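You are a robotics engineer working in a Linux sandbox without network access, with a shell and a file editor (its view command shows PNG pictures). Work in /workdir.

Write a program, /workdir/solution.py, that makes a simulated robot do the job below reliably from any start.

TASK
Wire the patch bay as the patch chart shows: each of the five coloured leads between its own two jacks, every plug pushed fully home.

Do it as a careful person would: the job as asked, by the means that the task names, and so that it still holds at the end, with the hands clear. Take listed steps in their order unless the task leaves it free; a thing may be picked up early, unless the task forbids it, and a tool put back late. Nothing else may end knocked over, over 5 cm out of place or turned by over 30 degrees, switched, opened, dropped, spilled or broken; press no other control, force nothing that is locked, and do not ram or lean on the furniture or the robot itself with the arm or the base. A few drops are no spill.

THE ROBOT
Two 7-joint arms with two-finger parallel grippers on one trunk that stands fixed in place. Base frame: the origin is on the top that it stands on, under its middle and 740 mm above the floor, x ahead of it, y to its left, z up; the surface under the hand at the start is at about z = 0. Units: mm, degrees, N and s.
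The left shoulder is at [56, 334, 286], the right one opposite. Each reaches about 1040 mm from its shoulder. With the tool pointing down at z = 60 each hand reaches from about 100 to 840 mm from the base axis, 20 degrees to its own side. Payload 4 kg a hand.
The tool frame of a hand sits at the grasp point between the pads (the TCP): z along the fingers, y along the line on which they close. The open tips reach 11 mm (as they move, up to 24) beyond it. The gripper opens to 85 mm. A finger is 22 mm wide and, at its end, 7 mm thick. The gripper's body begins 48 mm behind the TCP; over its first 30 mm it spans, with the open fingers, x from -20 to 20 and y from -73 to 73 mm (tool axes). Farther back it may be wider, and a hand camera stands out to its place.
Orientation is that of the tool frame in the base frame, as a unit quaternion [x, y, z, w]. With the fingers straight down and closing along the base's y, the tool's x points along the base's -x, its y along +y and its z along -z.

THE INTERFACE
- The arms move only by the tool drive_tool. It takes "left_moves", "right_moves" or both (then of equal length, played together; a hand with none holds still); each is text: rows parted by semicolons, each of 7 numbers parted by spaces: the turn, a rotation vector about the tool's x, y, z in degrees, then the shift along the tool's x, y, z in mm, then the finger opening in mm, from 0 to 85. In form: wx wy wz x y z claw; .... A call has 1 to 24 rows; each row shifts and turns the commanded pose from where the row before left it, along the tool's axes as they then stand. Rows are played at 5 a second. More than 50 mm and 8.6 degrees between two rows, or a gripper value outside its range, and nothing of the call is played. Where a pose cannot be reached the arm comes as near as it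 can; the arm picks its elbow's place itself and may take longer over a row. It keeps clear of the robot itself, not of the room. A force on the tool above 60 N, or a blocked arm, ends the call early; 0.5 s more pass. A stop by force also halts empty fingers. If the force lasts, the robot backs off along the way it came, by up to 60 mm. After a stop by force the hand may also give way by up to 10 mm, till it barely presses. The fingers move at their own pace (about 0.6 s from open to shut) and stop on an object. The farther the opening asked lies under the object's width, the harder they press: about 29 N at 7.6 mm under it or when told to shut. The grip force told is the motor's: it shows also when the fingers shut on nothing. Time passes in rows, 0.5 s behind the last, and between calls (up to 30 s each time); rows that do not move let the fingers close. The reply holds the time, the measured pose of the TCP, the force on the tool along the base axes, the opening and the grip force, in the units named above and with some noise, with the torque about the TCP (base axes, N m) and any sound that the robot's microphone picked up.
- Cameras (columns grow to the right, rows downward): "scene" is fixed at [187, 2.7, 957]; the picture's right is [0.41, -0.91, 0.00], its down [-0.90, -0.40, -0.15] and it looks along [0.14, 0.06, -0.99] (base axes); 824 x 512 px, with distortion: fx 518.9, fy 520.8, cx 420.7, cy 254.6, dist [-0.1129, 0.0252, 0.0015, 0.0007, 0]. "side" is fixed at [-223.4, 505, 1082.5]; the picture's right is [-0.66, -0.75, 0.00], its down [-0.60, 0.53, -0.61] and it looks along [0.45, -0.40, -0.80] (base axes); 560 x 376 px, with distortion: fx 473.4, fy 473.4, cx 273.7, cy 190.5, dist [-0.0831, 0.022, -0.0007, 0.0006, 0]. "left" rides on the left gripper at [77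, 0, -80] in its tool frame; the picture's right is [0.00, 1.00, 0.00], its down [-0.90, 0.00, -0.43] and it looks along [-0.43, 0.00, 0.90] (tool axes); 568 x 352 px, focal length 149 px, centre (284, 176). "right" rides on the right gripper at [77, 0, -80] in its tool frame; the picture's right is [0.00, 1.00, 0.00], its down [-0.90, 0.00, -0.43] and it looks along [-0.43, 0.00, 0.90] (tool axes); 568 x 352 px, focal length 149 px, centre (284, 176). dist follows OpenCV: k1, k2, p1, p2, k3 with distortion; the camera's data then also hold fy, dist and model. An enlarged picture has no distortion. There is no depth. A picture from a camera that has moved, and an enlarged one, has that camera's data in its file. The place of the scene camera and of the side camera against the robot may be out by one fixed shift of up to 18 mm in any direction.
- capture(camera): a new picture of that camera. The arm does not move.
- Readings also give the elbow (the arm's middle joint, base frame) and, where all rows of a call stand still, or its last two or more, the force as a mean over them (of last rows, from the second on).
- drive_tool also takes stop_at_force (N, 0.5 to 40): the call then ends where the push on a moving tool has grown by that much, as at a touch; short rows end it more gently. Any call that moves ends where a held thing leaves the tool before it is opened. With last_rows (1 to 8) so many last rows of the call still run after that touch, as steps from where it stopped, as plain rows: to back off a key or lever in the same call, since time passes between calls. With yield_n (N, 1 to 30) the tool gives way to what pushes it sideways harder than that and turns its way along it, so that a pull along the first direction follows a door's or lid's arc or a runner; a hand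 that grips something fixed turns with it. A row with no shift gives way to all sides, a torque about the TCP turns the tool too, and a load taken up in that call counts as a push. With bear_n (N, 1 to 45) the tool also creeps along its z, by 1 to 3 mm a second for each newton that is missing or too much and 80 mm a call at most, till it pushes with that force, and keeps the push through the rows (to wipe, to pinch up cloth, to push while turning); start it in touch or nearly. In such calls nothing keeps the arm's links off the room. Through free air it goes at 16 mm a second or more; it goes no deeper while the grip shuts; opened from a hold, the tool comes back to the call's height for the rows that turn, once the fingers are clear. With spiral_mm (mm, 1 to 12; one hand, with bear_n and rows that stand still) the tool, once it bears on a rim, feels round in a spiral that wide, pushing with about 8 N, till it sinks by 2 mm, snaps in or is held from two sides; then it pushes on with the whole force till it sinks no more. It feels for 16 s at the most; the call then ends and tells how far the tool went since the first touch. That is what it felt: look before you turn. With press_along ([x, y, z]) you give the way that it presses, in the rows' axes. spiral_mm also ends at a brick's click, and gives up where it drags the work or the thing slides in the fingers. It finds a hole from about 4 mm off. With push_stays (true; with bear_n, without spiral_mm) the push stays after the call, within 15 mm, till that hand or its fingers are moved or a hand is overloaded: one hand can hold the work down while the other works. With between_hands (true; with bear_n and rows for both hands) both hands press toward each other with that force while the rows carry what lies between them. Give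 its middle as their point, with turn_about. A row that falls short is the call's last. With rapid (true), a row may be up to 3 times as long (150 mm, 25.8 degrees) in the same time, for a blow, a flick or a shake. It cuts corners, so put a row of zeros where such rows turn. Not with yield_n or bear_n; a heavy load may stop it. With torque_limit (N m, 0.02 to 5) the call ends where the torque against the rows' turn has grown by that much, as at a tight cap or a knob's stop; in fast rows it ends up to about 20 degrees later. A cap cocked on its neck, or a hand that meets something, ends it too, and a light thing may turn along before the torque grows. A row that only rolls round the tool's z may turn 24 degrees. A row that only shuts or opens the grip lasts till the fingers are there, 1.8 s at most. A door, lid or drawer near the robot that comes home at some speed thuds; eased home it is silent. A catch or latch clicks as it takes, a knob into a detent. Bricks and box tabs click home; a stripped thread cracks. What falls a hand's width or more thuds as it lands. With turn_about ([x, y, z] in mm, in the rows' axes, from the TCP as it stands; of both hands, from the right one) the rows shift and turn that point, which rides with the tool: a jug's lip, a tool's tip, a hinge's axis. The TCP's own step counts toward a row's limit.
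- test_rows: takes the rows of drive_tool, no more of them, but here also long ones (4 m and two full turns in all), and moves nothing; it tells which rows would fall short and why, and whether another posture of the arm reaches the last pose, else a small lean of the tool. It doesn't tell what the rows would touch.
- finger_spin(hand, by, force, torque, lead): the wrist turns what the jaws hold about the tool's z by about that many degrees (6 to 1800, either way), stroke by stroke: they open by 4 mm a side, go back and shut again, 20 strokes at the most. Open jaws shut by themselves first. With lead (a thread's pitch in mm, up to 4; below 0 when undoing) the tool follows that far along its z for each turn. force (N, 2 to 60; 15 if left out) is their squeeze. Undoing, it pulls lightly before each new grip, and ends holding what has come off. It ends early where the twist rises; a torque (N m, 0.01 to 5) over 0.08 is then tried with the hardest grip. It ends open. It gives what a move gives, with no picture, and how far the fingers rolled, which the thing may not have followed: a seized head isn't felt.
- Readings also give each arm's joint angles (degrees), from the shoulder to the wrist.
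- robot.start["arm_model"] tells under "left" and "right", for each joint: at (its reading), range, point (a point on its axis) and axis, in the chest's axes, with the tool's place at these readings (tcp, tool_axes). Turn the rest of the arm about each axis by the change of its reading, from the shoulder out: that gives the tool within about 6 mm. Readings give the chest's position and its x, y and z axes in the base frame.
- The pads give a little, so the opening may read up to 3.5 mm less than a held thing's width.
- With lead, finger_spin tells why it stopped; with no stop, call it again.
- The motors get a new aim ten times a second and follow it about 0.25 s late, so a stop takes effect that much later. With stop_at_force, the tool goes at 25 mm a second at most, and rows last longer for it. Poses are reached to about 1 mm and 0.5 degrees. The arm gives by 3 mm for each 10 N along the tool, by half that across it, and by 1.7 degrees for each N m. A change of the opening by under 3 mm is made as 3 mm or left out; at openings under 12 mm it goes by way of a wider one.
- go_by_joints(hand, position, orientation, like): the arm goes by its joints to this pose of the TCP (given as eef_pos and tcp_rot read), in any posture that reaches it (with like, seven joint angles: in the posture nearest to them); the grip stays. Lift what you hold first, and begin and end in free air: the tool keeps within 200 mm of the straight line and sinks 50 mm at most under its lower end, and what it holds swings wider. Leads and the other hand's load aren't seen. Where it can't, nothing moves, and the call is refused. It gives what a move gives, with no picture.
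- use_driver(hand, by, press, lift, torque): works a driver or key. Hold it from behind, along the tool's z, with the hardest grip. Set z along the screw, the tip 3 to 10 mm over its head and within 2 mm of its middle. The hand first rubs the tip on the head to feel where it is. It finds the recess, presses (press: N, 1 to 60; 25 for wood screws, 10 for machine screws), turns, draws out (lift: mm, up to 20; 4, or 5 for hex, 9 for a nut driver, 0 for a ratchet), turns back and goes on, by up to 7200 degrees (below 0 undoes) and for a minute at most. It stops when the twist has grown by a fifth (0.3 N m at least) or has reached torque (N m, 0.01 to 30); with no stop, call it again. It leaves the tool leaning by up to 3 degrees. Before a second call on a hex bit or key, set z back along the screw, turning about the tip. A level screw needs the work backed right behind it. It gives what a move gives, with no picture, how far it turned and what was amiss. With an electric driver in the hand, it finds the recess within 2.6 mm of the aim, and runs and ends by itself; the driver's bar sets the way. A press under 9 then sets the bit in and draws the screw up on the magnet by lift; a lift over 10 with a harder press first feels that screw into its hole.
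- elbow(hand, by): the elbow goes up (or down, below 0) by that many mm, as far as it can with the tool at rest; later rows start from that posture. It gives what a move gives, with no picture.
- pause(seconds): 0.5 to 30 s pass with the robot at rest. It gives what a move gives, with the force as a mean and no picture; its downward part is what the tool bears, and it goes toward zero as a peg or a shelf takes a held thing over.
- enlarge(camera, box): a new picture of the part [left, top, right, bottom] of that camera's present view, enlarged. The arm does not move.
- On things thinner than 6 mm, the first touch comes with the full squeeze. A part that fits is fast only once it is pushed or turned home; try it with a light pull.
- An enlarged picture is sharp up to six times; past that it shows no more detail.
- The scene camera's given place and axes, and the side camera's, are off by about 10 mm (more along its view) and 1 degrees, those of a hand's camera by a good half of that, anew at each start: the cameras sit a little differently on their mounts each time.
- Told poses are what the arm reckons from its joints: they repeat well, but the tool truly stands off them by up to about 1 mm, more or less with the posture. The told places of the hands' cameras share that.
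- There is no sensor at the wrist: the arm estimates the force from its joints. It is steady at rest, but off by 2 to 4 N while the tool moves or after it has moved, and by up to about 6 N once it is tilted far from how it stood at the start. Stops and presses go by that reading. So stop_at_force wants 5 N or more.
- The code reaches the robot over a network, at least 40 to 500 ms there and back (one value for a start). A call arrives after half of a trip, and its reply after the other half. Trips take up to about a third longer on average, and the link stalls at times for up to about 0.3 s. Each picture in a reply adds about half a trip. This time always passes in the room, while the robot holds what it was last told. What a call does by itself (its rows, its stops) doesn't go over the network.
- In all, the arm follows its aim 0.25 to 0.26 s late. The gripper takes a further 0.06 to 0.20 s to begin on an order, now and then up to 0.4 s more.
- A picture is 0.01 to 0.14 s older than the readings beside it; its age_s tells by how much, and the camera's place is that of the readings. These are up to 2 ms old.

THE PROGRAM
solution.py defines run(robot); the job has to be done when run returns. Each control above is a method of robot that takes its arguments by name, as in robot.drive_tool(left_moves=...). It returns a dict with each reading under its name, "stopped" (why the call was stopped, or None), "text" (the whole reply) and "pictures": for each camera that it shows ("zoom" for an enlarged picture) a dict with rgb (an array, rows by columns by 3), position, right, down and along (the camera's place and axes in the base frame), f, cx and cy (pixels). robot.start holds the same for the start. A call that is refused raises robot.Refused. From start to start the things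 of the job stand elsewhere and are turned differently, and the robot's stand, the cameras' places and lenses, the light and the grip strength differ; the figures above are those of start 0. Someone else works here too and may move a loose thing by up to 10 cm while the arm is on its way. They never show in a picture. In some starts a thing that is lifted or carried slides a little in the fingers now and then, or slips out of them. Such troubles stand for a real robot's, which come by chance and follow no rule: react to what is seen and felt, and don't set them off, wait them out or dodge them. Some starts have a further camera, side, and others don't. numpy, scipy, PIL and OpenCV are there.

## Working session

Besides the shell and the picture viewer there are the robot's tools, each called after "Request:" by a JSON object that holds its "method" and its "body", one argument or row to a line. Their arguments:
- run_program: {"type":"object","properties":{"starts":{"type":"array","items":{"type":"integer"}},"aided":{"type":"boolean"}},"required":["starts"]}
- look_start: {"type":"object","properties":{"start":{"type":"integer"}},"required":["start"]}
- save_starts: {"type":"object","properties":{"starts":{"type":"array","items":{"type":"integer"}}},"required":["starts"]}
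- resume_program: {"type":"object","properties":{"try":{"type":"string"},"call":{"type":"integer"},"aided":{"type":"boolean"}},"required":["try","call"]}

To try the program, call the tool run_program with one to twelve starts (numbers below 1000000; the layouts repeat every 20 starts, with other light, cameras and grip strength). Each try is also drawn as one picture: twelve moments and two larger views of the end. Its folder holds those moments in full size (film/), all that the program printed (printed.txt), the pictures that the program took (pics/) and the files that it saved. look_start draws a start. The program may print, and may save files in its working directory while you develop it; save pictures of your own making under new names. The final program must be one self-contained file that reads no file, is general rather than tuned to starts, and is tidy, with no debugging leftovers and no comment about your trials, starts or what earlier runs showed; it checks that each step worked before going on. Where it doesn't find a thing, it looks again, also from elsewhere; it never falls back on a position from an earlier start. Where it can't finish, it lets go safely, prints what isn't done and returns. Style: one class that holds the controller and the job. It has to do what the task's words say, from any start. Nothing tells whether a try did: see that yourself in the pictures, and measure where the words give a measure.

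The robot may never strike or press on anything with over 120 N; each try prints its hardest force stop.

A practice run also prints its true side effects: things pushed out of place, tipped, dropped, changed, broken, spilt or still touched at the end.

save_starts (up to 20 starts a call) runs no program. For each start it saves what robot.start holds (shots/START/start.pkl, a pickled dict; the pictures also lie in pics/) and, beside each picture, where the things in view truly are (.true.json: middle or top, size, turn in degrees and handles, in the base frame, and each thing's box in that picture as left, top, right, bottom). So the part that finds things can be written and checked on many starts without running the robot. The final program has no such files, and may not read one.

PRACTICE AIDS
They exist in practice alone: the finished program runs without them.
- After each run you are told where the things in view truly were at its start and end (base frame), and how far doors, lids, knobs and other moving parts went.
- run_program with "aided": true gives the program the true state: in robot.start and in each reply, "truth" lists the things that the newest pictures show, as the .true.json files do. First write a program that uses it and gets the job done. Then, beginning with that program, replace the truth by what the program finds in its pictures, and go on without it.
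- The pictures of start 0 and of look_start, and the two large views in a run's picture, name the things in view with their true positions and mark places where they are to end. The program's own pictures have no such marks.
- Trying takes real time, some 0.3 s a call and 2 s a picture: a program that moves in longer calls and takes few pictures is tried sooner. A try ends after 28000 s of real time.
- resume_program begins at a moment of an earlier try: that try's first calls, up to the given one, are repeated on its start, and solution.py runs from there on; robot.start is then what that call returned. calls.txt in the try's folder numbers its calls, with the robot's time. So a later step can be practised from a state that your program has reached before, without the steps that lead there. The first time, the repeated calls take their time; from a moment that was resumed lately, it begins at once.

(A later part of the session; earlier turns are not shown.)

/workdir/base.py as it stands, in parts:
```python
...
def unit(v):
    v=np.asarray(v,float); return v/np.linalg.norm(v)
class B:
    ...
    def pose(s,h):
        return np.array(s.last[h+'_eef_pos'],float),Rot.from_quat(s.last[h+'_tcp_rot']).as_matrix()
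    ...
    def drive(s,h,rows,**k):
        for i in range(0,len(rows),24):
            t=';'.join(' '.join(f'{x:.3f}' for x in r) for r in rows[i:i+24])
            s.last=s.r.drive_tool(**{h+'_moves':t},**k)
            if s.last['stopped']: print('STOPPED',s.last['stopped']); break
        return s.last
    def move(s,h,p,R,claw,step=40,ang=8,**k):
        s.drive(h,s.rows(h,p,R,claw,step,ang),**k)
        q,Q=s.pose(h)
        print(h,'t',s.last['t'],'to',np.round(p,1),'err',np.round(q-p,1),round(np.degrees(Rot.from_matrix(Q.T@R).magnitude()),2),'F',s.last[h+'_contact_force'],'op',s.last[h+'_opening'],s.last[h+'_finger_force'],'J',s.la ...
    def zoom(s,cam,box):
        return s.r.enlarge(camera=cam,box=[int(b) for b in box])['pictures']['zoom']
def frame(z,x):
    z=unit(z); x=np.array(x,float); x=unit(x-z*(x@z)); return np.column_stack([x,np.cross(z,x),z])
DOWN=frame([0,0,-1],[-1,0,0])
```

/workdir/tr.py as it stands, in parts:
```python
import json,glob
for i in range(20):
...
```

```bash
cd /workdir; ls -R runs/003_start0; cut -c1-600 runs/003_start0/printed.txt | head -30; cat runs/003_start0/calls.txt | cut -c1-200
```

```text
runs/003_start0:
calls.txt
film
film.png
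pics
printed.txt
solution.py

runs/003_start0/film:
00_0s.png
01_0s.png
02_4s.png
03_4s.png
04_11s.png
05_11s.png
06_17s.png
07_17s.png
08_17s.png
09_17s.png
10_18s.png
11_18s.png

runs/003_start0/pics:
000_left.json
000_left.png
000_right.json
000_right.png
000_scene.json
000_scene.png
000_side.json
000_side.png
003_scene.json
003_scene.png
004_zoom.json
004_zoom.png
005_zoom.json
005_zoom.png
007_right.json
007_right.png
008_zoom.json
008_zoom.png
009_zoom.json
009_zoom.png
010_zoom.json
010_zoom.png
014_right.json
014_right.png
015_zoom.json
015_zoom.png
016_zoom.json
016_zoom.png
017_zoom.json
017_zoom.png
021_right.json
021_right.png
022_scene.json
022_scene.png
023_side.json
023_side.png
['Refused', 'start']
[{'name': 'red patch lead', 'centre': [388.0, 320.0, 3.0], 'corners': [[304.0, 302.0, 7.0], [457.0, 301.0, 2.0], [461.0, 332.0, 2.0], [305.0, 342.0, 7.0]], 'top_z': 7.0}, {'name': 'red plug', 'centre': [269.0, 342.0, 7.0], 'size': [14.0, 14.0, 76.0], 'yaw': -91.0, 'tilt': 90, 'foot_top_z': [0.0, 14.0]}, {'name': 'red plug', 'centre': [268.0, 302.0, 7.0], 'size': [14.0, 14.0, 76.0], 'yaw': -91.0, 'tilt': 90, 'foot_top_z': [0.0, 14.0]}, {'name': 'yellow patch lead', 'centre': [241.0, -40.0, 3.0], 'corners': [[163.0, -78.0, 7.0], [190.0, -110.0, 7.0], [303.0, -4.0, 2.0], [282.0, 19.0, 2.0]], 'top
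left t 1.6 to [350 400 320] err [ 0.1 -0.7  0.2] 0.16 F [-1.0, 1.0, 2.0] op 85.1 0.1 J [-84.4, 30.0, -104.2, 103.6, 29.1, 85.0, 155.4]
t: 1.6
left_eef_pos: [350.1, 399.3, 320.2]
left_tcp_rot: [0.0, 1.0, -0.001, 0.001]
left_contact_force: [-1.0, 1.0, 2.0]
left_ft_torque: [-0.24, -0.16, 0.13]
left_opening: 85.1
left_finger_force: 0.1
left_joint angles: [-84.4, 30.0, -104.2, 103.6, 29.1, 85.0, 155.4]
left_elbow: [67.0, 535.0, 652.8]
right_eef_pos: [443.5, -122.1, 267.2]
right_tcp_rot: [0.0, 1.0, 0.0, 0.001]
right_contact_force: [-0.1, 0.6, 0.9]
right_ft_torque: [-0.06, 0.0, 0.0]
right_opening: 85.1
right_finger_force: 0.0
right_joint angles: [4.1, 23.3, -35.1, 89.3, 13.9, 71.7, 138.6]
right_elbow: [223.0, -325.1, 674.0]
left joints allow a turn about the tool's z of: [60.0, -360.0]
chest position: [-0.1, -0.0, 285.9]
chest axes: [[1.0, 0.0001, 0.0], [-0.0001, 1.0, 0.0], [0.0, 0.0, 1.0]]
{'stopped': None, 't': 1.6, 'left_eef_pos': [350.1, 399.3, 320.2], 'left_tcp_rot': [0.0, 1.0, -0.001, 0.001], 'left_contact_force': [-1.0, 1.0, 2.0], 'left_ft_torque': [-0.24, -0.16, 0.13], 'left_opening': 85.1, 'left_finger_force': 0.1, 'left_joint angles': [-84.4, 30.0, -104.2, 103.6, 29.1, 85.0, 155.4], 'left_elbow': [67.0, 535.0, 652.8], 'right_eef_pos': [443.5, -122.1, 267.2], 'right_tcp_rot': [0.0, 1.0, 0.0, 0.001], 'right_contact_force': [-0.1, 0.6, 0.9], 'right_ft_torque': [-0.06, 0.0, 0.0], 'right_opening': 85.1, 'right_finger_force': 0.0, 'right_joint angles': [4.1, 23.3, -35.1, 89.3
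right t 4.2 to [ 350 -330  250] err [-0.7 -0.3  0.2] 0.16 F [-0.3, -0.4, 1.3] op 85.1 0.0 J [-53.0, 4.9, -55.5, 115.0, 4.5, 62.2, 175.5]
taken ['stopped', 'text', 'taken', 'truth', 'pictures']
{'position': array([187. ,   2.7, 957. ]), 'right': array([ 0.4082, -0.9129,  0.    ]), 'down': array([-0.9025, -0.4035, -0.1507]), 'along': array([ 0.1376,  0.0615, -0.9886]), 'f': 1762.3, 'cx': 397.2, 'cy': 254.3, 'age_s': 0.038, 'rgb': (511, 824, 3)}
{'position': array([187. ,   2.7, 957. ]), 'right': array([ 0.4082, -0.9129,  0.    ]), 'down': array([-0.9025, -0.4035, -0.1507]), 'along': array([ 0.1376,  0.0615, -0.9886]), 'f': 1237.0, 'cx': 110.5, 'cy': 640.9, 'age_s': 0.031, 'rgb': (511, 824, 3)}
right t 6.5 to [ 280 -234   60] err [-0.2  0.6 -0.1] 0.0 F [-0.3, -0.5, 0.6] op 85.1 0.1 J [-0.1, 26.3, -30.3, 142.2, 42.2, 19.4, 111.9]
{'position': array([ 203.5, -233.4,  138.9]), 'right': array([5.e-04, 1.e+00, 2.e-04]), 'down': array([ 9.019e-01, -5.000e-04,  4.320e-01]), 'along': array([ 0.432 ,  0.    , -0.9019]), 'f': 374.1, 'cx': 284.0, 'cy': 291.7, 'age_s': 0.047, 'rgb': (352, 568, 3)}
1 1.6 s drive_tool
2 4.2 s drive_tool
3 4.3 s capture
4 4.5 s enlarge
5 4.6 s enlarge
6 6.5 s drive_tool
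7 6.7 s capture
8 6.8 s enlarge
9 6.9 s enlarge
10 7.1 s enlarge
11 8.4 s drive_tool
12 10.6 s drive_tool
13 10.7 s capture
14 10.8 s enlarge
15 10.9 s enlarge
16 11.1 s enlarge
17 13.1 s drive_tool
18 17.1 s drive_tool
19 17.1 s capture
20 17.3 s capture
21 17.5 s capture
```

View /workdir/runs/003_start0/film.png

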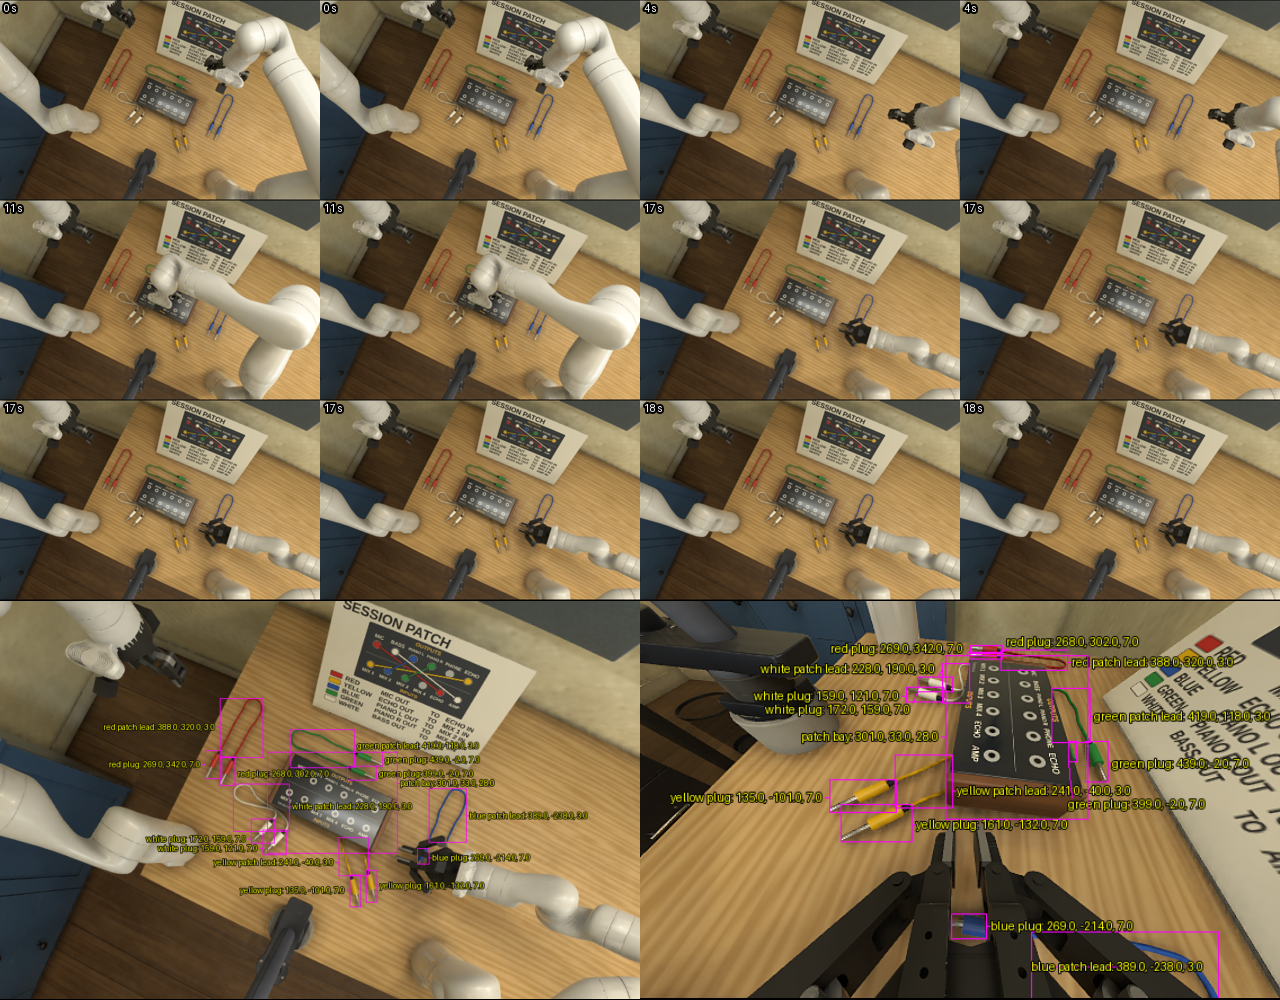

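```bash
cd /workdir; cat > tile.py <<'E'
import sys,cv2,numpy as np,glob,os
# usage: tile.py out cols width files...
out,cols,w=sys.argv[1],int(sys.argv[2]),int(sys.argv[3]); fs=sys.argv[4:]
ims=[]
for f in fs:
    im=cv2.imread(f); h=int(w*0.625); s=min(w/im.shape[1],h/im.shape[0]); im=cv2.resize(im,None,fx=s,fy=s,interpolation=cv2.INTER_AREA if s<1 else cv2.INTER_CUBIC)
    c=np.zeros((h,w,3),np.uint8); c[:im.shape[0],:im.shape[1]]=im[:h,:w]
    cv2.putText(c,os.path.basename(f)[:-4],(4,14),0,0.5,(0,255,255),1); ims.append(c)
while len(ims)%cols: ims.append(np.zeros_like(ims[0]))
cv2.imwrite(out,np.vstack([np.hstack(ims[i:i+cols]) for i in range(0,len(ims),cols)]))
E
P=runs/003_start0/pics; python3 tile.py v/a.png 2 824 $P/004_zoom.png $P/005_zoom.png $P/007_right.png $P/008_zoom.png;  python3 tile.py v/b.png 2 700 $P/009_zoom.png $P/014_right.png $P/015_zoom.png $P/016_zoom.png $P/017_zoom.png $P/021_right.png
```

```text
(no output)
```

View /workdir/v/a.png

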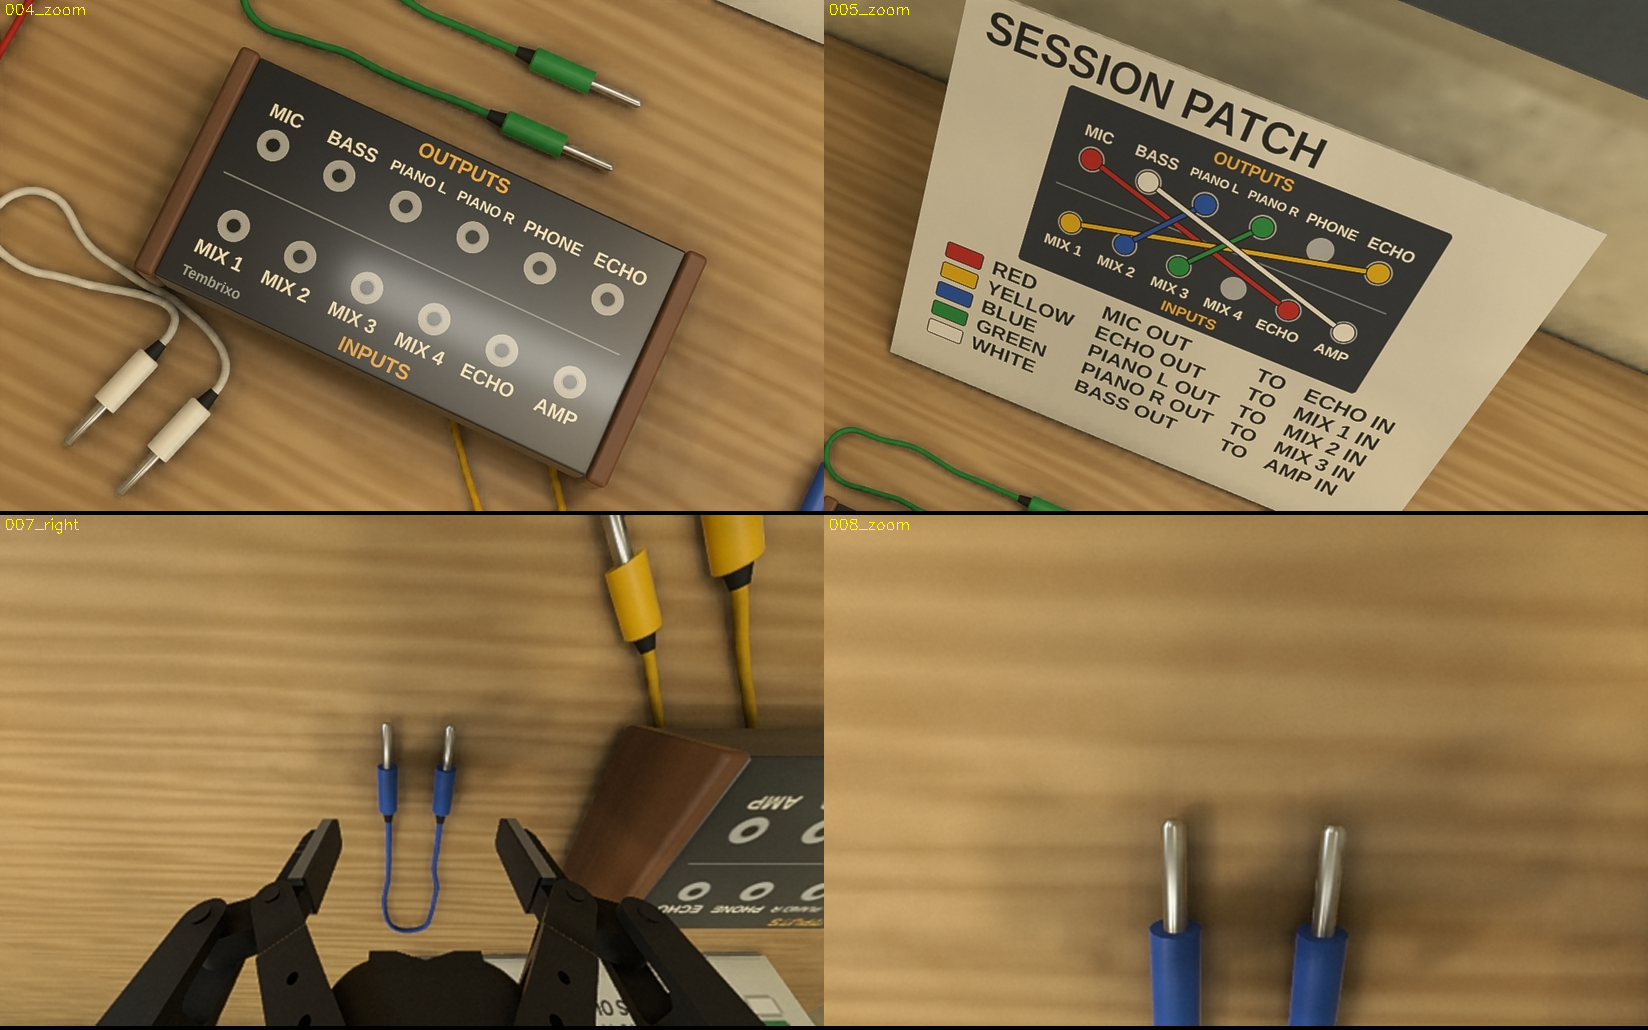

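View /workdir/v/b.png

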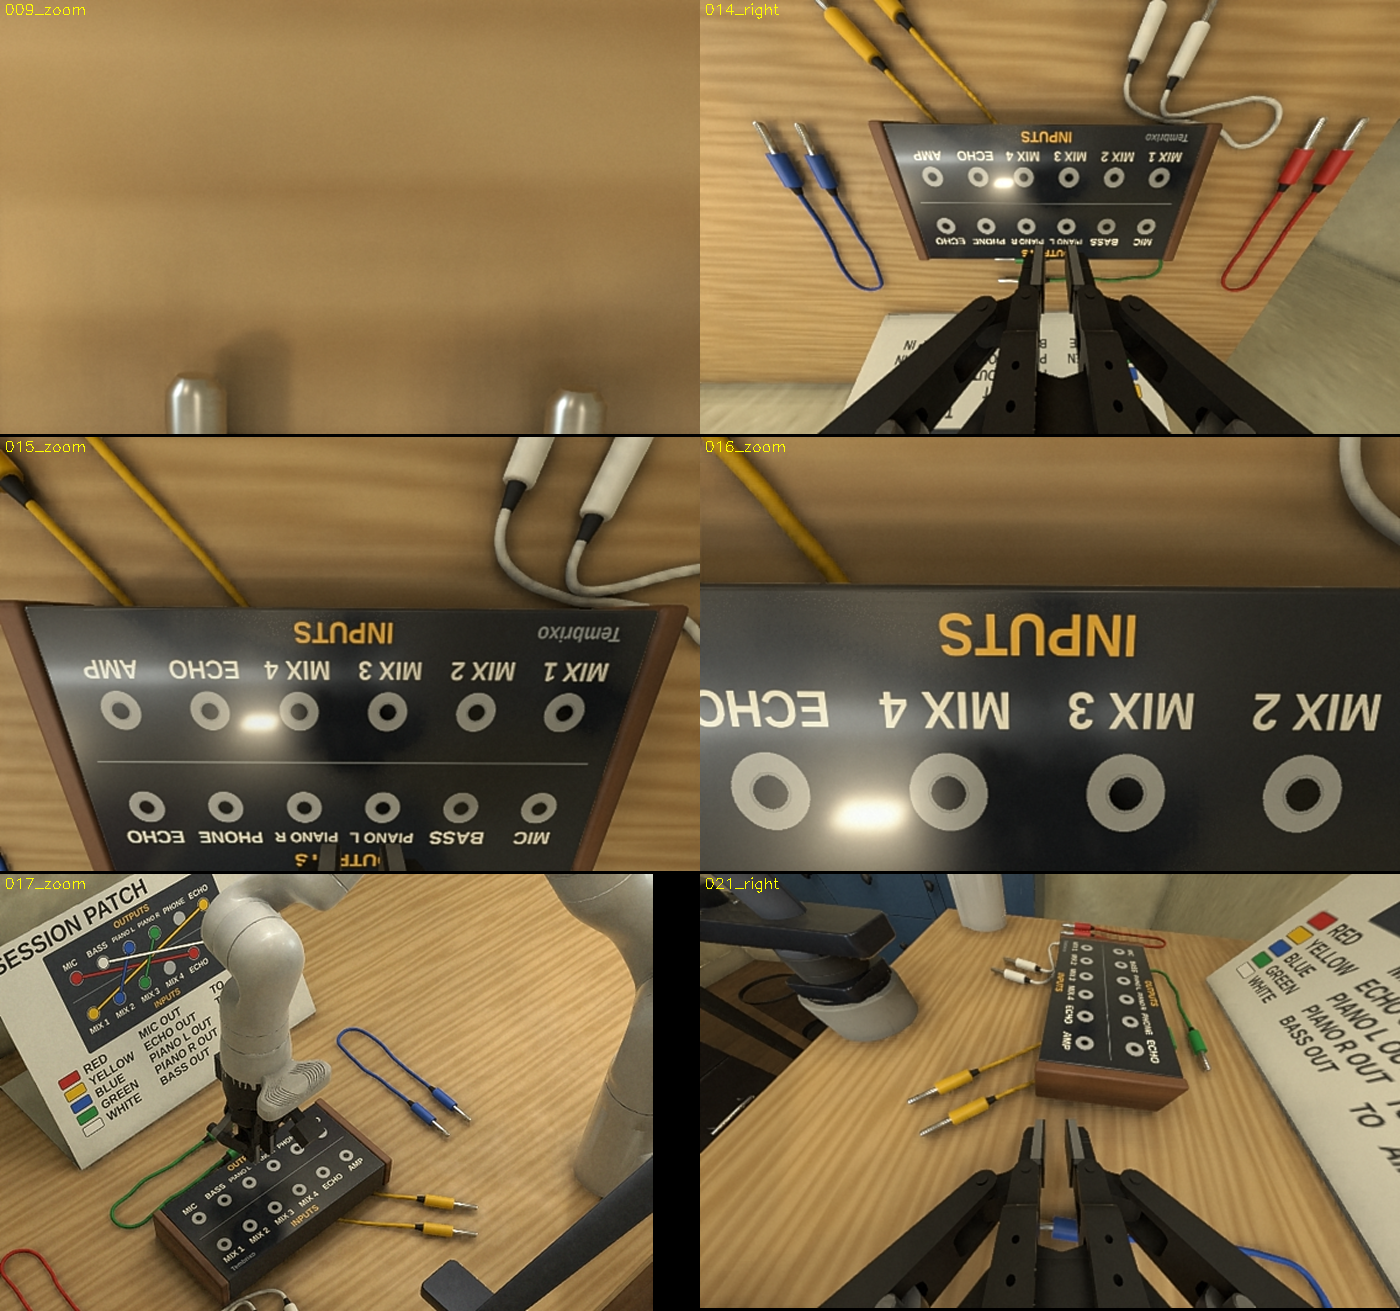

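```bash
cd /workdir; cat >> base.py <<'E'
UP=np.array([0,0,1.])
def pick_R(a,th):
    a=unit(a); t=np.radians(th); return frame(np.cos(t)*a-np.sin(t)*UP, np.sin(t)*a+np.cos(t)*UP)
def ins_R(d,th):
    d=unit(d); t=np.radians(th); return frame(-np.cos(t)*UP-np.sin(t)*d, -np.sin(t)*UP+np.cos(t)*d)
def proj(c,p):
    q=np.asarray(p,float)-c['position']; x,y,z=q@c['right'],q@c['down'],q@c['along']; x/=z;y/=z
    if 'dist' in c:
        k=c['dist'];r=x*x+y*y;g=1+k[0]*r+k[1]*r*r; x,y=x*g+2*k[2]*x*y+k[3]*(r+2*x*x),y*g+k[2]*(r+2*y*y)+2*k[3]*x*y
    return np.array([c['cx']+c['f']*x,c['cy']+c.get('fy',c['f'])*y])
def look(b,cam,p,half):
    c=b.r.start['pictures'][cam] if 'pictures' in b.r.start and cam in b.r.start['pictures'] else CAMS[cam]
    u=proj(c,p); return b.zoom(cam,[u[0]-half*1.6,u[1]-half,u[0]+half*1.6,u[1]+half])
def tr(r,name):
    for t in r.get('truth',[]):
        if name in t['name']: print('   ',t)
CAMS={}
E
cat > exp2.py <<'E'
def run(robot):
    b=B(robot); h='right'
    b.move('left',[350,450,320],DOWN,85)
    a=np.array([np.cos(np.radians(-182)),np.sin(np.radians(-182)),0]); c=np.array([269,-214,7.])
    th=45; R=pick_R(a,th)
    g=c-a*10   # barrel centre
    G=np.array([-6.75,0,19.25])  # grip point in the tool
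    p=g-R@G
    b.move(h,p+[0,0,120],R,36)
    robot.capture(camera=h)
    b.move(h,p+[0,0,20],R,36)
    b.move(h,p,R,36,step=10)
    robot.capture(camera=h); b.zoom(h,[200,120,368,260])
    b.drive(h,[[0]*6+[0]]*2); print(b.last['text'])
    b.zoom(h,[200,120,368,260]); look(b,'side',g,30)
    b.move(h,p+[0,0,130],R,0,step=20)
    b.zoom(h,[200,120,368,260]); r=look(b,'side',g+[0,0,70],70)
    d=unit([-1,-0.3,0]); Ri=ins_R(d,th)
    bc=np.array([301,33,54.]); ex=np.array([-0.017,-1,0]); ey=np.array([1,-0.017,0])
    j=bc+ex*(-19)+ey*23
    pi=j+[0,0,48]-Ri@G
    b.move(h,pi+[0,-100,60],Ri,0,step=20,ang=6)
    r=robot.capture(camera='scene'); tr(r,'blue'); tr(r,'bay')
    b.move(h,pi+[0,0,10],Ri,0,step=20)
    robot.capture(camera=h); b.zoom(h,[200,100,368,240]); look(b,'side',j,60); look(b,'scene',j,60)
    r=robot.capture(camera='scene'); tr(r,'blue'); tr(r,'bay'); print(j)
E
cat base.py exp2.py > solution.py
```

```text
(no output)
```

Request:
{"method": "run_program", "body": {
  "starts": [0],
  "aided": true
}}

```text
start 0: the program ran to its end; ended at 18 s after 21 calls; force stops 0; side effects: pb blue lead a is still touched; picture: runs/004_start0/film.png
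truly, at the start (base frame, mm): red patch lead middle [388.0, 320.0, 3.0]; red plug middle [269.0, 342.0, 7.0], turned -91.0 degrees; red plug middle [268.0, 302.0, 7.0], turned -91.0 degrees; yellow patch lead middle [241.0, -40.0, 3.0]; yellow plug middle [135.0, -101.0, 7.0], turned -51.0 degrees; yellow plug middle [161.0, -132.0, 7.0], turned -52.0 degrees; blue patch lead middle [389.0, -238.0, 3.0]; blue plug middle [269.0, -214.0, 7.0], turned -92.0 degrees; blue plug middle [268.0, -254.0, 7.0], turned -92.0 degrees; green patch lead middle [419.0, 118.0, 3.0]; green plug middle [399.0, -2.0, 7.0], turned 0.0 degrees; green plug middle [439.0, -2.0, 7.0], turned 0.0 degrees; white patch lead middle [228.0, 190.0, 3.0]; white plug middle [172.0, 159.0, 7.0], turned -108.0 degrees; white plug middle [159.0, 121.0, 7.0], turned -108.0 degrees; patch chart middle [609.0, -27.0, 133.0], turned -89.0 degrees
truly, at the end (base frame, mm): red patch lead middle [388.0, 320.0, 3.0]; red plug middle [269.0, 342.0, 7.0], turned -91.0 degrees; red plug middle [268.0, 302.0, 7.0], turned -91.0 degrees; yellow patch lead middle [241.0, -40.0, 3.0]; yellow plug middle [135.0, -101.0, 7.0], turned -51.0 degrees; yellow plug middle [161.0, -132.0, 7.0], turned -52.0 degrees; blue patch lead middle [395.0, -4.0, 99.0]; blue plug middle [325.0, 51.0, 101.0], turned -73.0 degrees; blue plug middle [341.0, -136.0, 14.0], turned -13.0 degrees; green patch lead middle [419.0, 118.0, 3.0]; green plug middle [399.0, -2.0, 7.0], turned 0.0 degrees; green plug middle [439.0, -2.0, 7.0], turned 0.0 degrees; white patch lead middle [228.0, 190.0, 3.0]; white plug middle [172.0, 159.0, 7.0], turned -108.0 degrees; white plug middle [159.0, 121.0, 7.0], turned -108.0 degrees; patch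 bay middle [301.0, 34.0, 28.0], turned -91.0 degrees
 8.4
left_eef_pos: [351.2, 449.3, 320.4]
left_tcp_rot: [-0.001, 1.0, 0.0, 0.0]
left_contact_force: [-1.1, 1.6, 1.9]
left_mean force: [-1.04, 1.67, 1.95]
left_ft_torque: [-0.3, -0.13, 0.16]
left_opening: 85.1
left_finger_force: 0.0
left_joint angles: [-86.6, 35.7, -104.6, 101.3, 34.4, 89.1, 158.2]
left_elbow: [61.0, 571.0, 630.8]
right_eef_pos: [288.6, -214.9, 25.6]
right_tcp_rot: [0.018, 0.923, 0.007, -0.383]
right_contact_force: [-0.4, 0.8, -0.4]
right_mean force: [-0.34, 0.97, -0.4]
right_ft_torque: [-0.36, -0.01, 0.16]
right_opening: 14.1
right_finger_force: 28.8
right_joint angles: [-5.3, 58.7, -28.8, 102.9, 9.2, 66.4, 150.2]
right_elbow: [416.0, -368.9, 507.1]
right joints allow a turn about the tool's z of: [360.0, -90.0]
chest position: [-0.1, -0.0, 285.9]
chest axes: [[1.0, 0.0, 0.0], [0.0, 1.0, 0.0], [0.0, 0.0, 1.0]]
right t 10.7 to [ 287.8 -214.7  155.4] err [-1.2 -0.3  0.4] 0.17 F [-0.4, 0.3, -1.2] op 14.1 28.9 J [-8.4, 43.4, -34.1, 101.8, 3.1, 81.9, 150.1]
right t 15.4 to [306.7 -53.7 170.8] err [-0.   0.4 -0.3] 0.55 F [-1.5, -0.8, -0.1] op 14.1 28.7 J [58.2, 19.3, -26.7, 145.2, 97.0, 49.0, 25.6]
    {'name': 'blue patch lead', 'centre': [392.0, -42.0, 123.0], 'corners': [[324.0, -48.0, 187.0], [367.0, -108.0, 17.0], [432.0, -10.0, 118.0], [431.0, -8.0, 128.0]], 'top_z': 213.0}
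    {'name': 'blue plug', 'centre': [324.0, -48.0, 151.0], 'size': [14.0, 14.0, 76.0], 'yaw': -73.0, 'tilt': 0, 'foot_top_z': [113.0, 189.0]}
    {'name': 'blue plug', 'centre': [347.0, -137.0, 10.0], 'size': [14.0, 14.0, 76.0], 'yaw': 25.0, 'tilt': 79, 'foot_top_z': [-5.0, 25.0]}
    {'name': 'patch bay', 'centre': [301.0, 33.0, 28.0], 'size': [274.0, 134.0, 53.0], 'yaw': -91.0, 'tilt': 0, 'foot_top_z': [0.0, 55.0]}
right t 17.4 to [306.7  46.3 120.8] err [ 1.  -0.7 -0.9] 0.34 F [-1.7, -0.2, -0.5] op 14.1 28.9 J [64.5, 35.9, -25.2, 130.1, 96.6, 55.4, 25.5]
    {'name': 'blue patch lead', 'centre': [395.0, -4.0, 99.0], 'corners': [[326.0, 51.0, 137.0], [360.0, -108.0, 24.0], [444.0, 4.0, 86.0], [441.0, 22.0, 113.0]], 'top_z': 165.0}
    {'name': 'blue plug', 'centre': [325.0, 51.0, 101.0], 'size': [14.0, 14.0, 76.0], 'yaw': -73.0, 'tilt': 0, 'foot_top_z': [63.0, 139.0]}
    {'name': 'blue plug', 'centre': [341.0, -136.0, 14.0], 'size': [14.0, 14.0, 76.0], 'yaw': -13.0, 'tilt': 72, 'foot_top_z': [-7.0, 35.0]}
    {'name': 'patch bay', 'centre': [301.0, 34.0, 28.0], 'size': [274.0, 134.0, 53.0], 'yaw': -91.0, 'tilt': 0, 'foot_top_z': [0.0, 55.0]}
[324.323  51.609  54.   ]
```

```bash
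cd /workdir; P=runs/004_start0/pics; ls $P | grep png; python3 tile.py v/a.png 3 560 $(ls $P/*.png | grep -v 000_)
```

```text
000_left.png
000_right.png
000_scene.png
000_side.png
003_right.png
007_right.png
008_zoom.png
010_zoom.png
011_zoom.png
014_zoom.png
015_zoom.png
017_scene.png
019_right.png
020_zoom.png
021_zoom.png
022_zoom.png
023_scene.png
```

View /workdir/v/a.png

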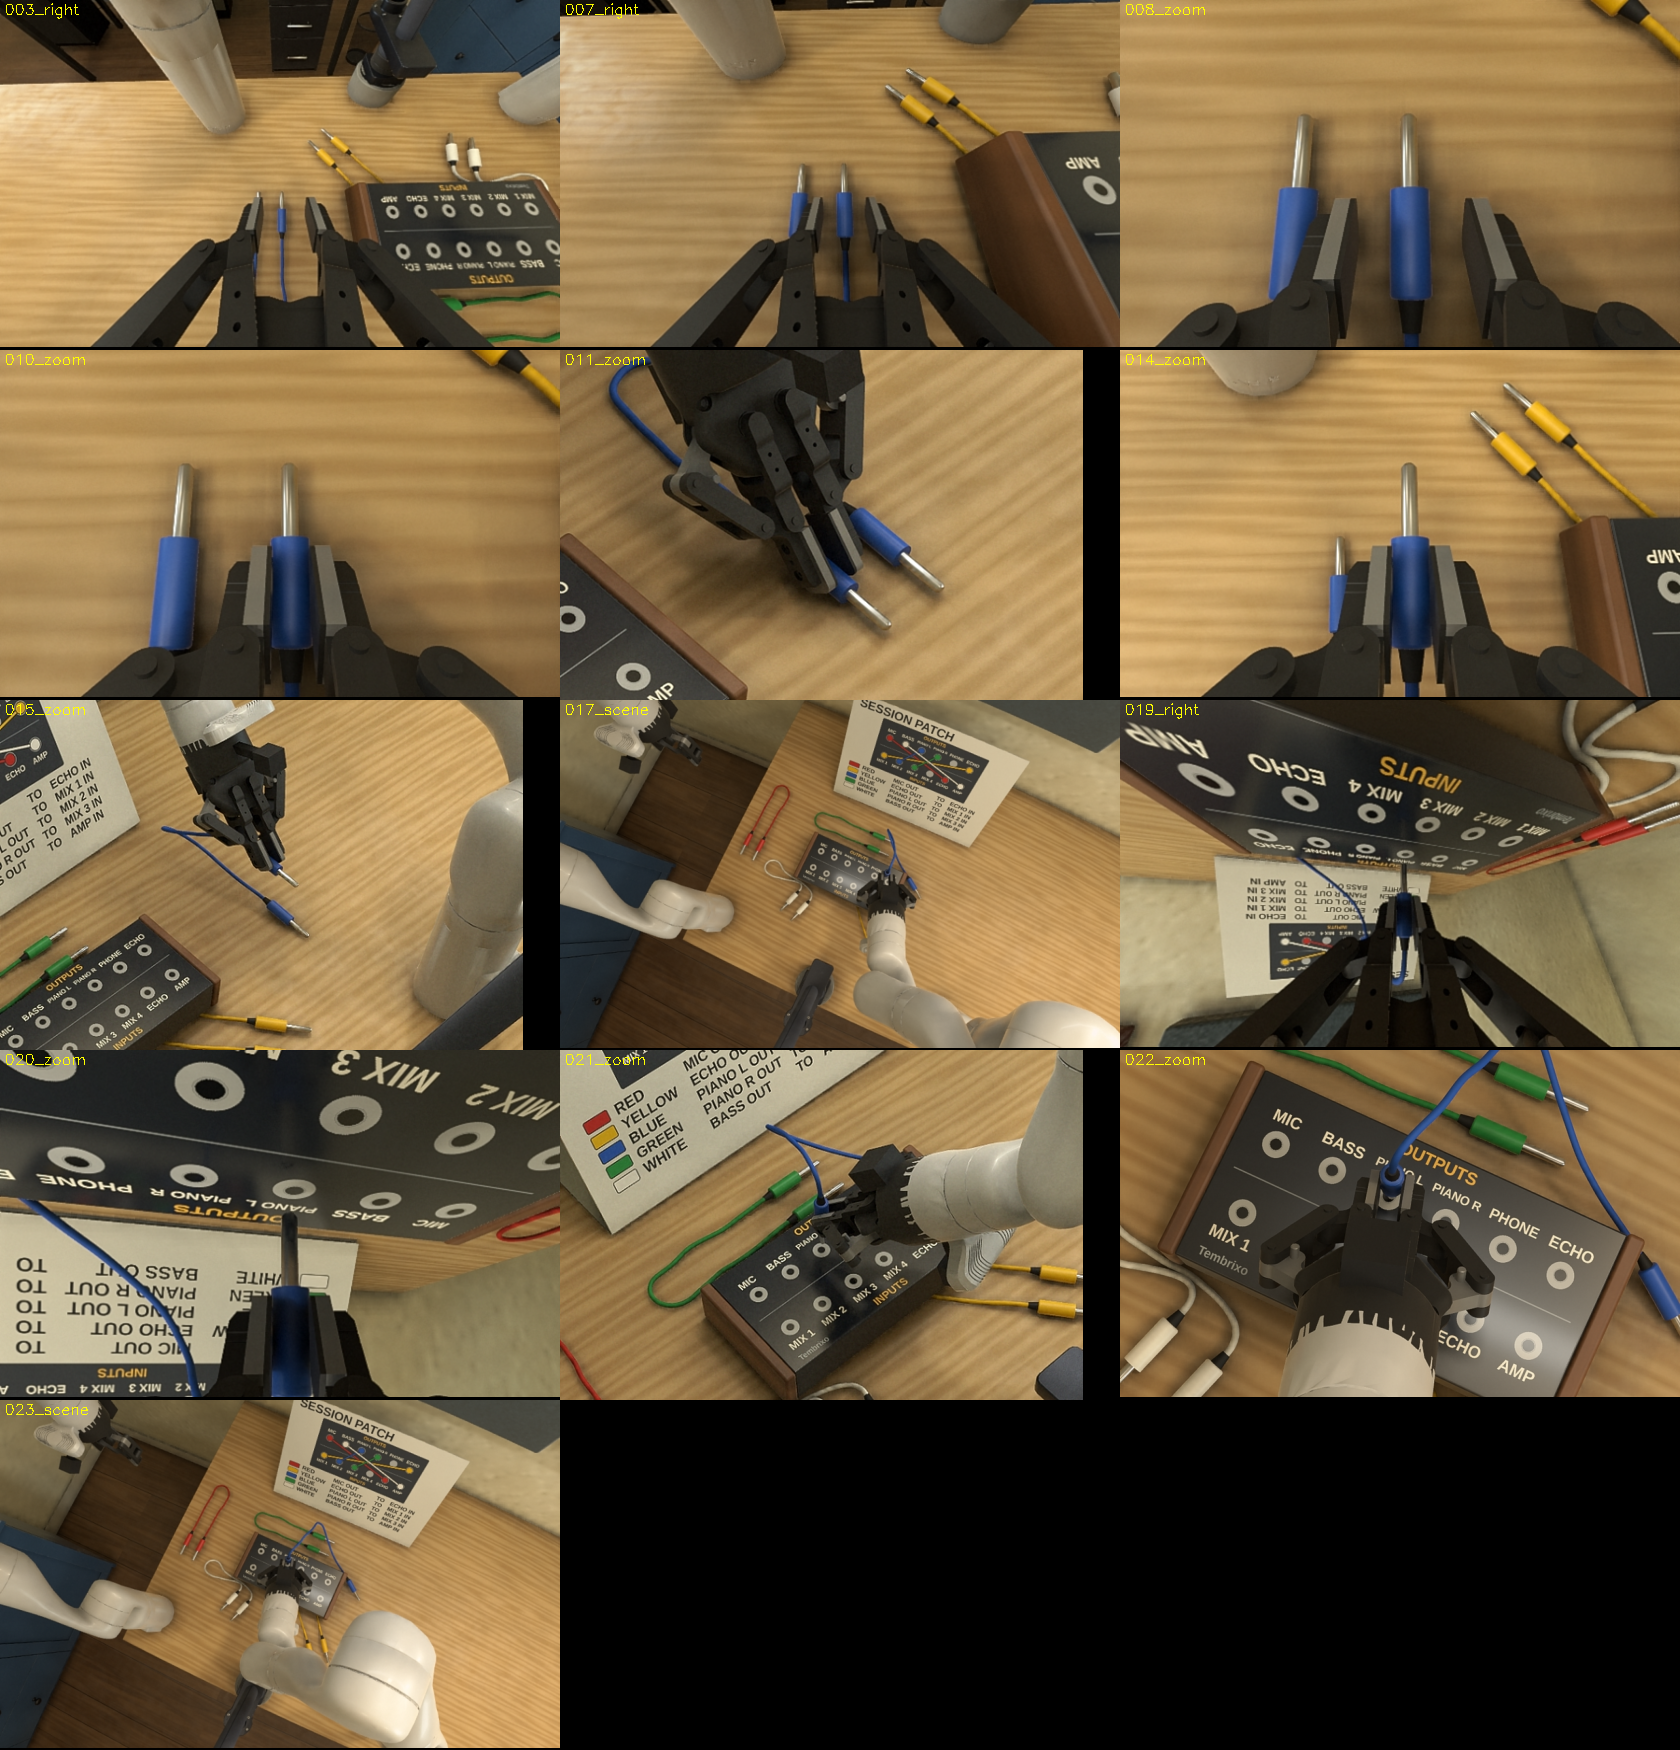

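```bash
cd /workdir; cat >> base.py <<'E'
import json
def cams(n):
    for c in ('scene','side'):
        d=json.load(open(f'/workdir/shots/{n}/pics/000_{c}.json')); CAMS[c]={k:(np.array(v) if isinstance(v,list) else v) for k,v in d.items()}
E
python3 - <<'E'
import json
s=open('base.py').read()
s=s[:s.index('import json')]
d={}
for c in ('scene','side'): d[c]=json.load(open(f'/workdir/shots/0/pics/000_{c}.json'))
s+='CAMS.update({c:{k:(np.array(v) if isinstance(v,list) else v) for k,v in d.items()} for c,d in %r.items()})\n'%d
open('base.py','w').write(s)
E
cat > exp3.py <<'E'
def run(robot):
    b=B(robot); h='right'
    print(list(robot.start))
    b.last=robot.pause(seconds=0.5)
    p,R=b.pose(h); j=np.array([324.3,51.6,54])
    p=p+[-0.7,0.6,0]
    b.move(h,p+[0,0,-6],R,0)
    for i in range(22):
        b.drive(h,[[0,0,0,*(R.T@[0,0,-2]),0]]+[[0]*7]*2)
        print(i,b.last[h+'_eef_pos'],b.last.get(h+'_mean force'),b.last[h+'_ft_torque'],[l for l in b.last['text'].split('\n') if 'sound' in l or 'heard' in l or 'click' in l], [ (t['centre'],t['tilt']) for t in b.last['truth'] if t['name']=='blue plug'])
        if b.last[h+'_contact_force'][2]>30: break
    print(b.last['text'])
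    b.zoom(h,[200,100,368,240]); look(b,'side',j,60)
    b.drive(h,[[0]*6+[26]]*2)
    p,R=b.pose(h)
    b.move(h,p-R[:,2]*100,R,26)
    b.move(h,[300,-300,250],DOWN,26)
    look(b,'side',j,100); look(b,'scene',j,100)
    r=robot.capture(camera='scene'); tr(r,'blue'); tr(r,'bay'); print(j)
E
cat base.py exp3.py > solution.py
```

```text
(no output)
```

Request:
{"method": "resume_program", "body": {
  "try": "004_start0",
  "call": 21,
  "aided": true
}}

```text
start 0: the program ran to its end; ended at 54 s after 32 calls; force stops 0; side effects: none; picture: runs/005_start0/film.png
truly, at the start (base frame, mm): red patch lead middle [388.0, 320.0, 3.0]; red plug middle [269.0, 342.0, 7.0], turned -91.0 degrees; red plug middle [268.0, 302.0, 7.0], turned -91.0 degrees; yellow patch lead middle [241.0, -40.0, 3.0]; yellow plug middle [135.0, -101.0, 7.0], turned -51.0 degrees; yellow plug middle [161.0, -132.0, 7.0], turned -52.0 degrees; blue patch lead middle [389.0, -238.0, 3.0]; blue plug middle [269.0, -214.0, 7.0], turned -92.0 degrees; blue plug middle [268.0, -254.0, 7.0], turned -92.0 degrees; green patch lead middle [419.0, 118.0, 3.0]; green plug middle [399.0, -2.0, 7.0], turned 0.0 degrees; green plug middle [439.0, -2.0, 7.0], turned 0.0 degrees; white patch lead middle [228.0, 190.0, 3.0]; white plug middle [172.0, 159.0, 7.0], turned -108.0 degrees; white plug middle [159.0, 121.0, 7.0], turned -108.0 degrees; patch chart middle [609.0, -27.0, 133.0], turned -89.0 degrees
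truly, at the end (base frame, mm): red patch lead middle [388.0, 320.0, 3.0]; red plug middle [269.0, 342.0, 7.0], turned -91.0 degrees; red plug middle [268.0, 302.0, 7.0], turned -91.0 degrees; yellow patch lead middle [241.0, -40.0, 3.0]; yellow plug middle [135.0, -101.0, 7.0], turned -51.0 degrees; yellow plug middle [161.0, -132.0, 7.0], turned -52.0 degrees; blue patch lead middle [396.0, 1.0, 67.0]; blue plug middle [325.0, 53.0, 61.0], turned -73.0 degrees; blue plug middle [342.0, -138.0, 8.0], turned -20.0 degrees; green patch lead middle [419.0, 118.0, 3.0]; green plug middle [399.0, -2.0, 7.0], turned 0.0 degrees; green plug middle [439.0, -2.0, 7.0], turned 0.0 degrees; white patch lead middle [228.0, 190.0, 3.0]; white plug middle [172.0, 159.0, 7.0], turned -108.0 degrees; white plug middle [159.0, 121.0, 7.0], turned -108.0 degrees; patch bay middle [301.0, 34.0, 28.0], turned -91.0 degrees
.0, 8.0], 82)]
16 [308.1, 47.0, 85.3] [-1.46, 1.71, 10.33] [-0.12, -0.12, 0.18] [] [([325.0, 52.0, 66.0], 1), ([342.0, -138.0, 8.0], 82)]
17 [307.9, 47.0, 83.8] [-1.44, 1.92, 9.55] [-0.11, -0.11, 0.18] [] [([325.0, 52.0, 65.0], 1), ([342.0, -138.0, 8.0], 82)]
18 [307.8, 47.0, 81.3] [-2.64, 1.77, 9.7] [-0.11, -0.31, 0.16] ['heard: snap'] [([325.0, 53.0, 62.0], 1), ([342.0, -138.0, 8.0], 82)]
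19 [307.7, 46.7, 79.9] [-2.63, 2.08, 10.57] [-0.13, -0.26, 0.18] [] [([325.0, 52.0, 61.0], 1), ([342.0, -138.0, 8.0], 82)]
20 [307.6, 46.7, 79.8] [-3.19, 1.39, 13.45] [-0.14, -0.21, 0.21] [] [([325.0, 52.0, 61.0], 1), ([342.0, -138.0, 8.0], 82)]
21 [307.6, 46.8, 79.6] [-3.71, 0.51, 17.4] [-0.16, -0.28, 0.2] [] [([325.0, 52.0, 61.0], 1), ([342.0, -138.0, 8.0], 82)]
t: 46.2
left_eef_pos: [351.1, 449.3, 320.5]
left_tcp_rot: [-0.001, 1.0, 0.0, 0.001]
left_contact_force: [-1.2, 1.7, 1.9]
left_mean force: [-1.14, 1.67, 1.84]
left_ft_torque: [-0.31, -0.15, 0.15]
left_opening: 85.1
left_finger_force: 0.0
left_joint angles: [-86.6, 35.7, -104.6, 101.3, 34.4, 89.1, 158.2]
left_elbow: [61.0, 571.0, 630.8]
right_eef_pos: [307.6, 46.8, 79.6]
right_tcp_rot: [-0.131, 0.912, 0.057, 0.386]
right_contact_force: [-3.7, 0.6, 17.4]
right_mean force: [-3.71, 0.51, 17.4]
right_ft_torque: [-0.16, -0.28, 0.2]
right_opening: 14.1
right_finger_force: 28.8
right_joint angles: [66.1, 43.6, -23.8, 131.0, 104.0, 58.7, 15.7]
right_elbow: [181.9, -69.1, 592.1]
right joints allow a turn about the tool's z of: [200.0, -180.0]
chest position: [-0.1, -0.0, 285.9]
chest axes: [[1.0, 0.0, 0.0002], [0.0, 1.0, 0.0], [-0.0002, 0.0, 1.0]]
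right t 50.0 to [238.7  26.2 149.2] err [ 0.   0.4 -7.5] 1.07 F [-0.3, 0.1, 0.0] op 26.4 0.1 J [72.8, 31.9, -30.7, 132.6, 84.4, 60.6, 24.7]
right t 53.6 to [ 300 -300  250] err [-1.5 -0.7  0. ] 0.71 F [-0.1, 0.8, 0.2] op 26.4 0.1 J [36.6, -6.7, 27.7, 123.4, 2.8, 62.6, 169.4]
    {'name': 'blue patch lead', 'centre': [396.0, 1.0, 67.0], 'corners': [[326.0, 53.0, 97.0], [360.0, -108.0, 13.0], [447.0, 12.0, 50.0], [444.0, 30.0, 77.0]], 'top_z': 125.0}
    {'name': 'blue plug', 'centre': [325.0, 53.0, 61.0], 'size': [14.0, 14.0, 76.0], 'yaw': -73.0, 'tilt': 1, 'foot_top_z': [23.0, 99.0]}
    {'name': 'blue plug', 'centre': [342.0, -138.0, 8.0], 'size': [14.0, 14.0, 76.0], 'yaw': -20.0, 'tilt': 82, 'foot_top_z': [-7.0, 23.0]}
    {'name': 'patch bay', 'centre': [301.0, 34.0, 28.0], 'size': [274.0, 134.0, 53.0], 'yaw': -91.0, 'tilt': 1, 'foot_top_z': [0.0, 55.0]}
[324.3  51.6  54. ]
```

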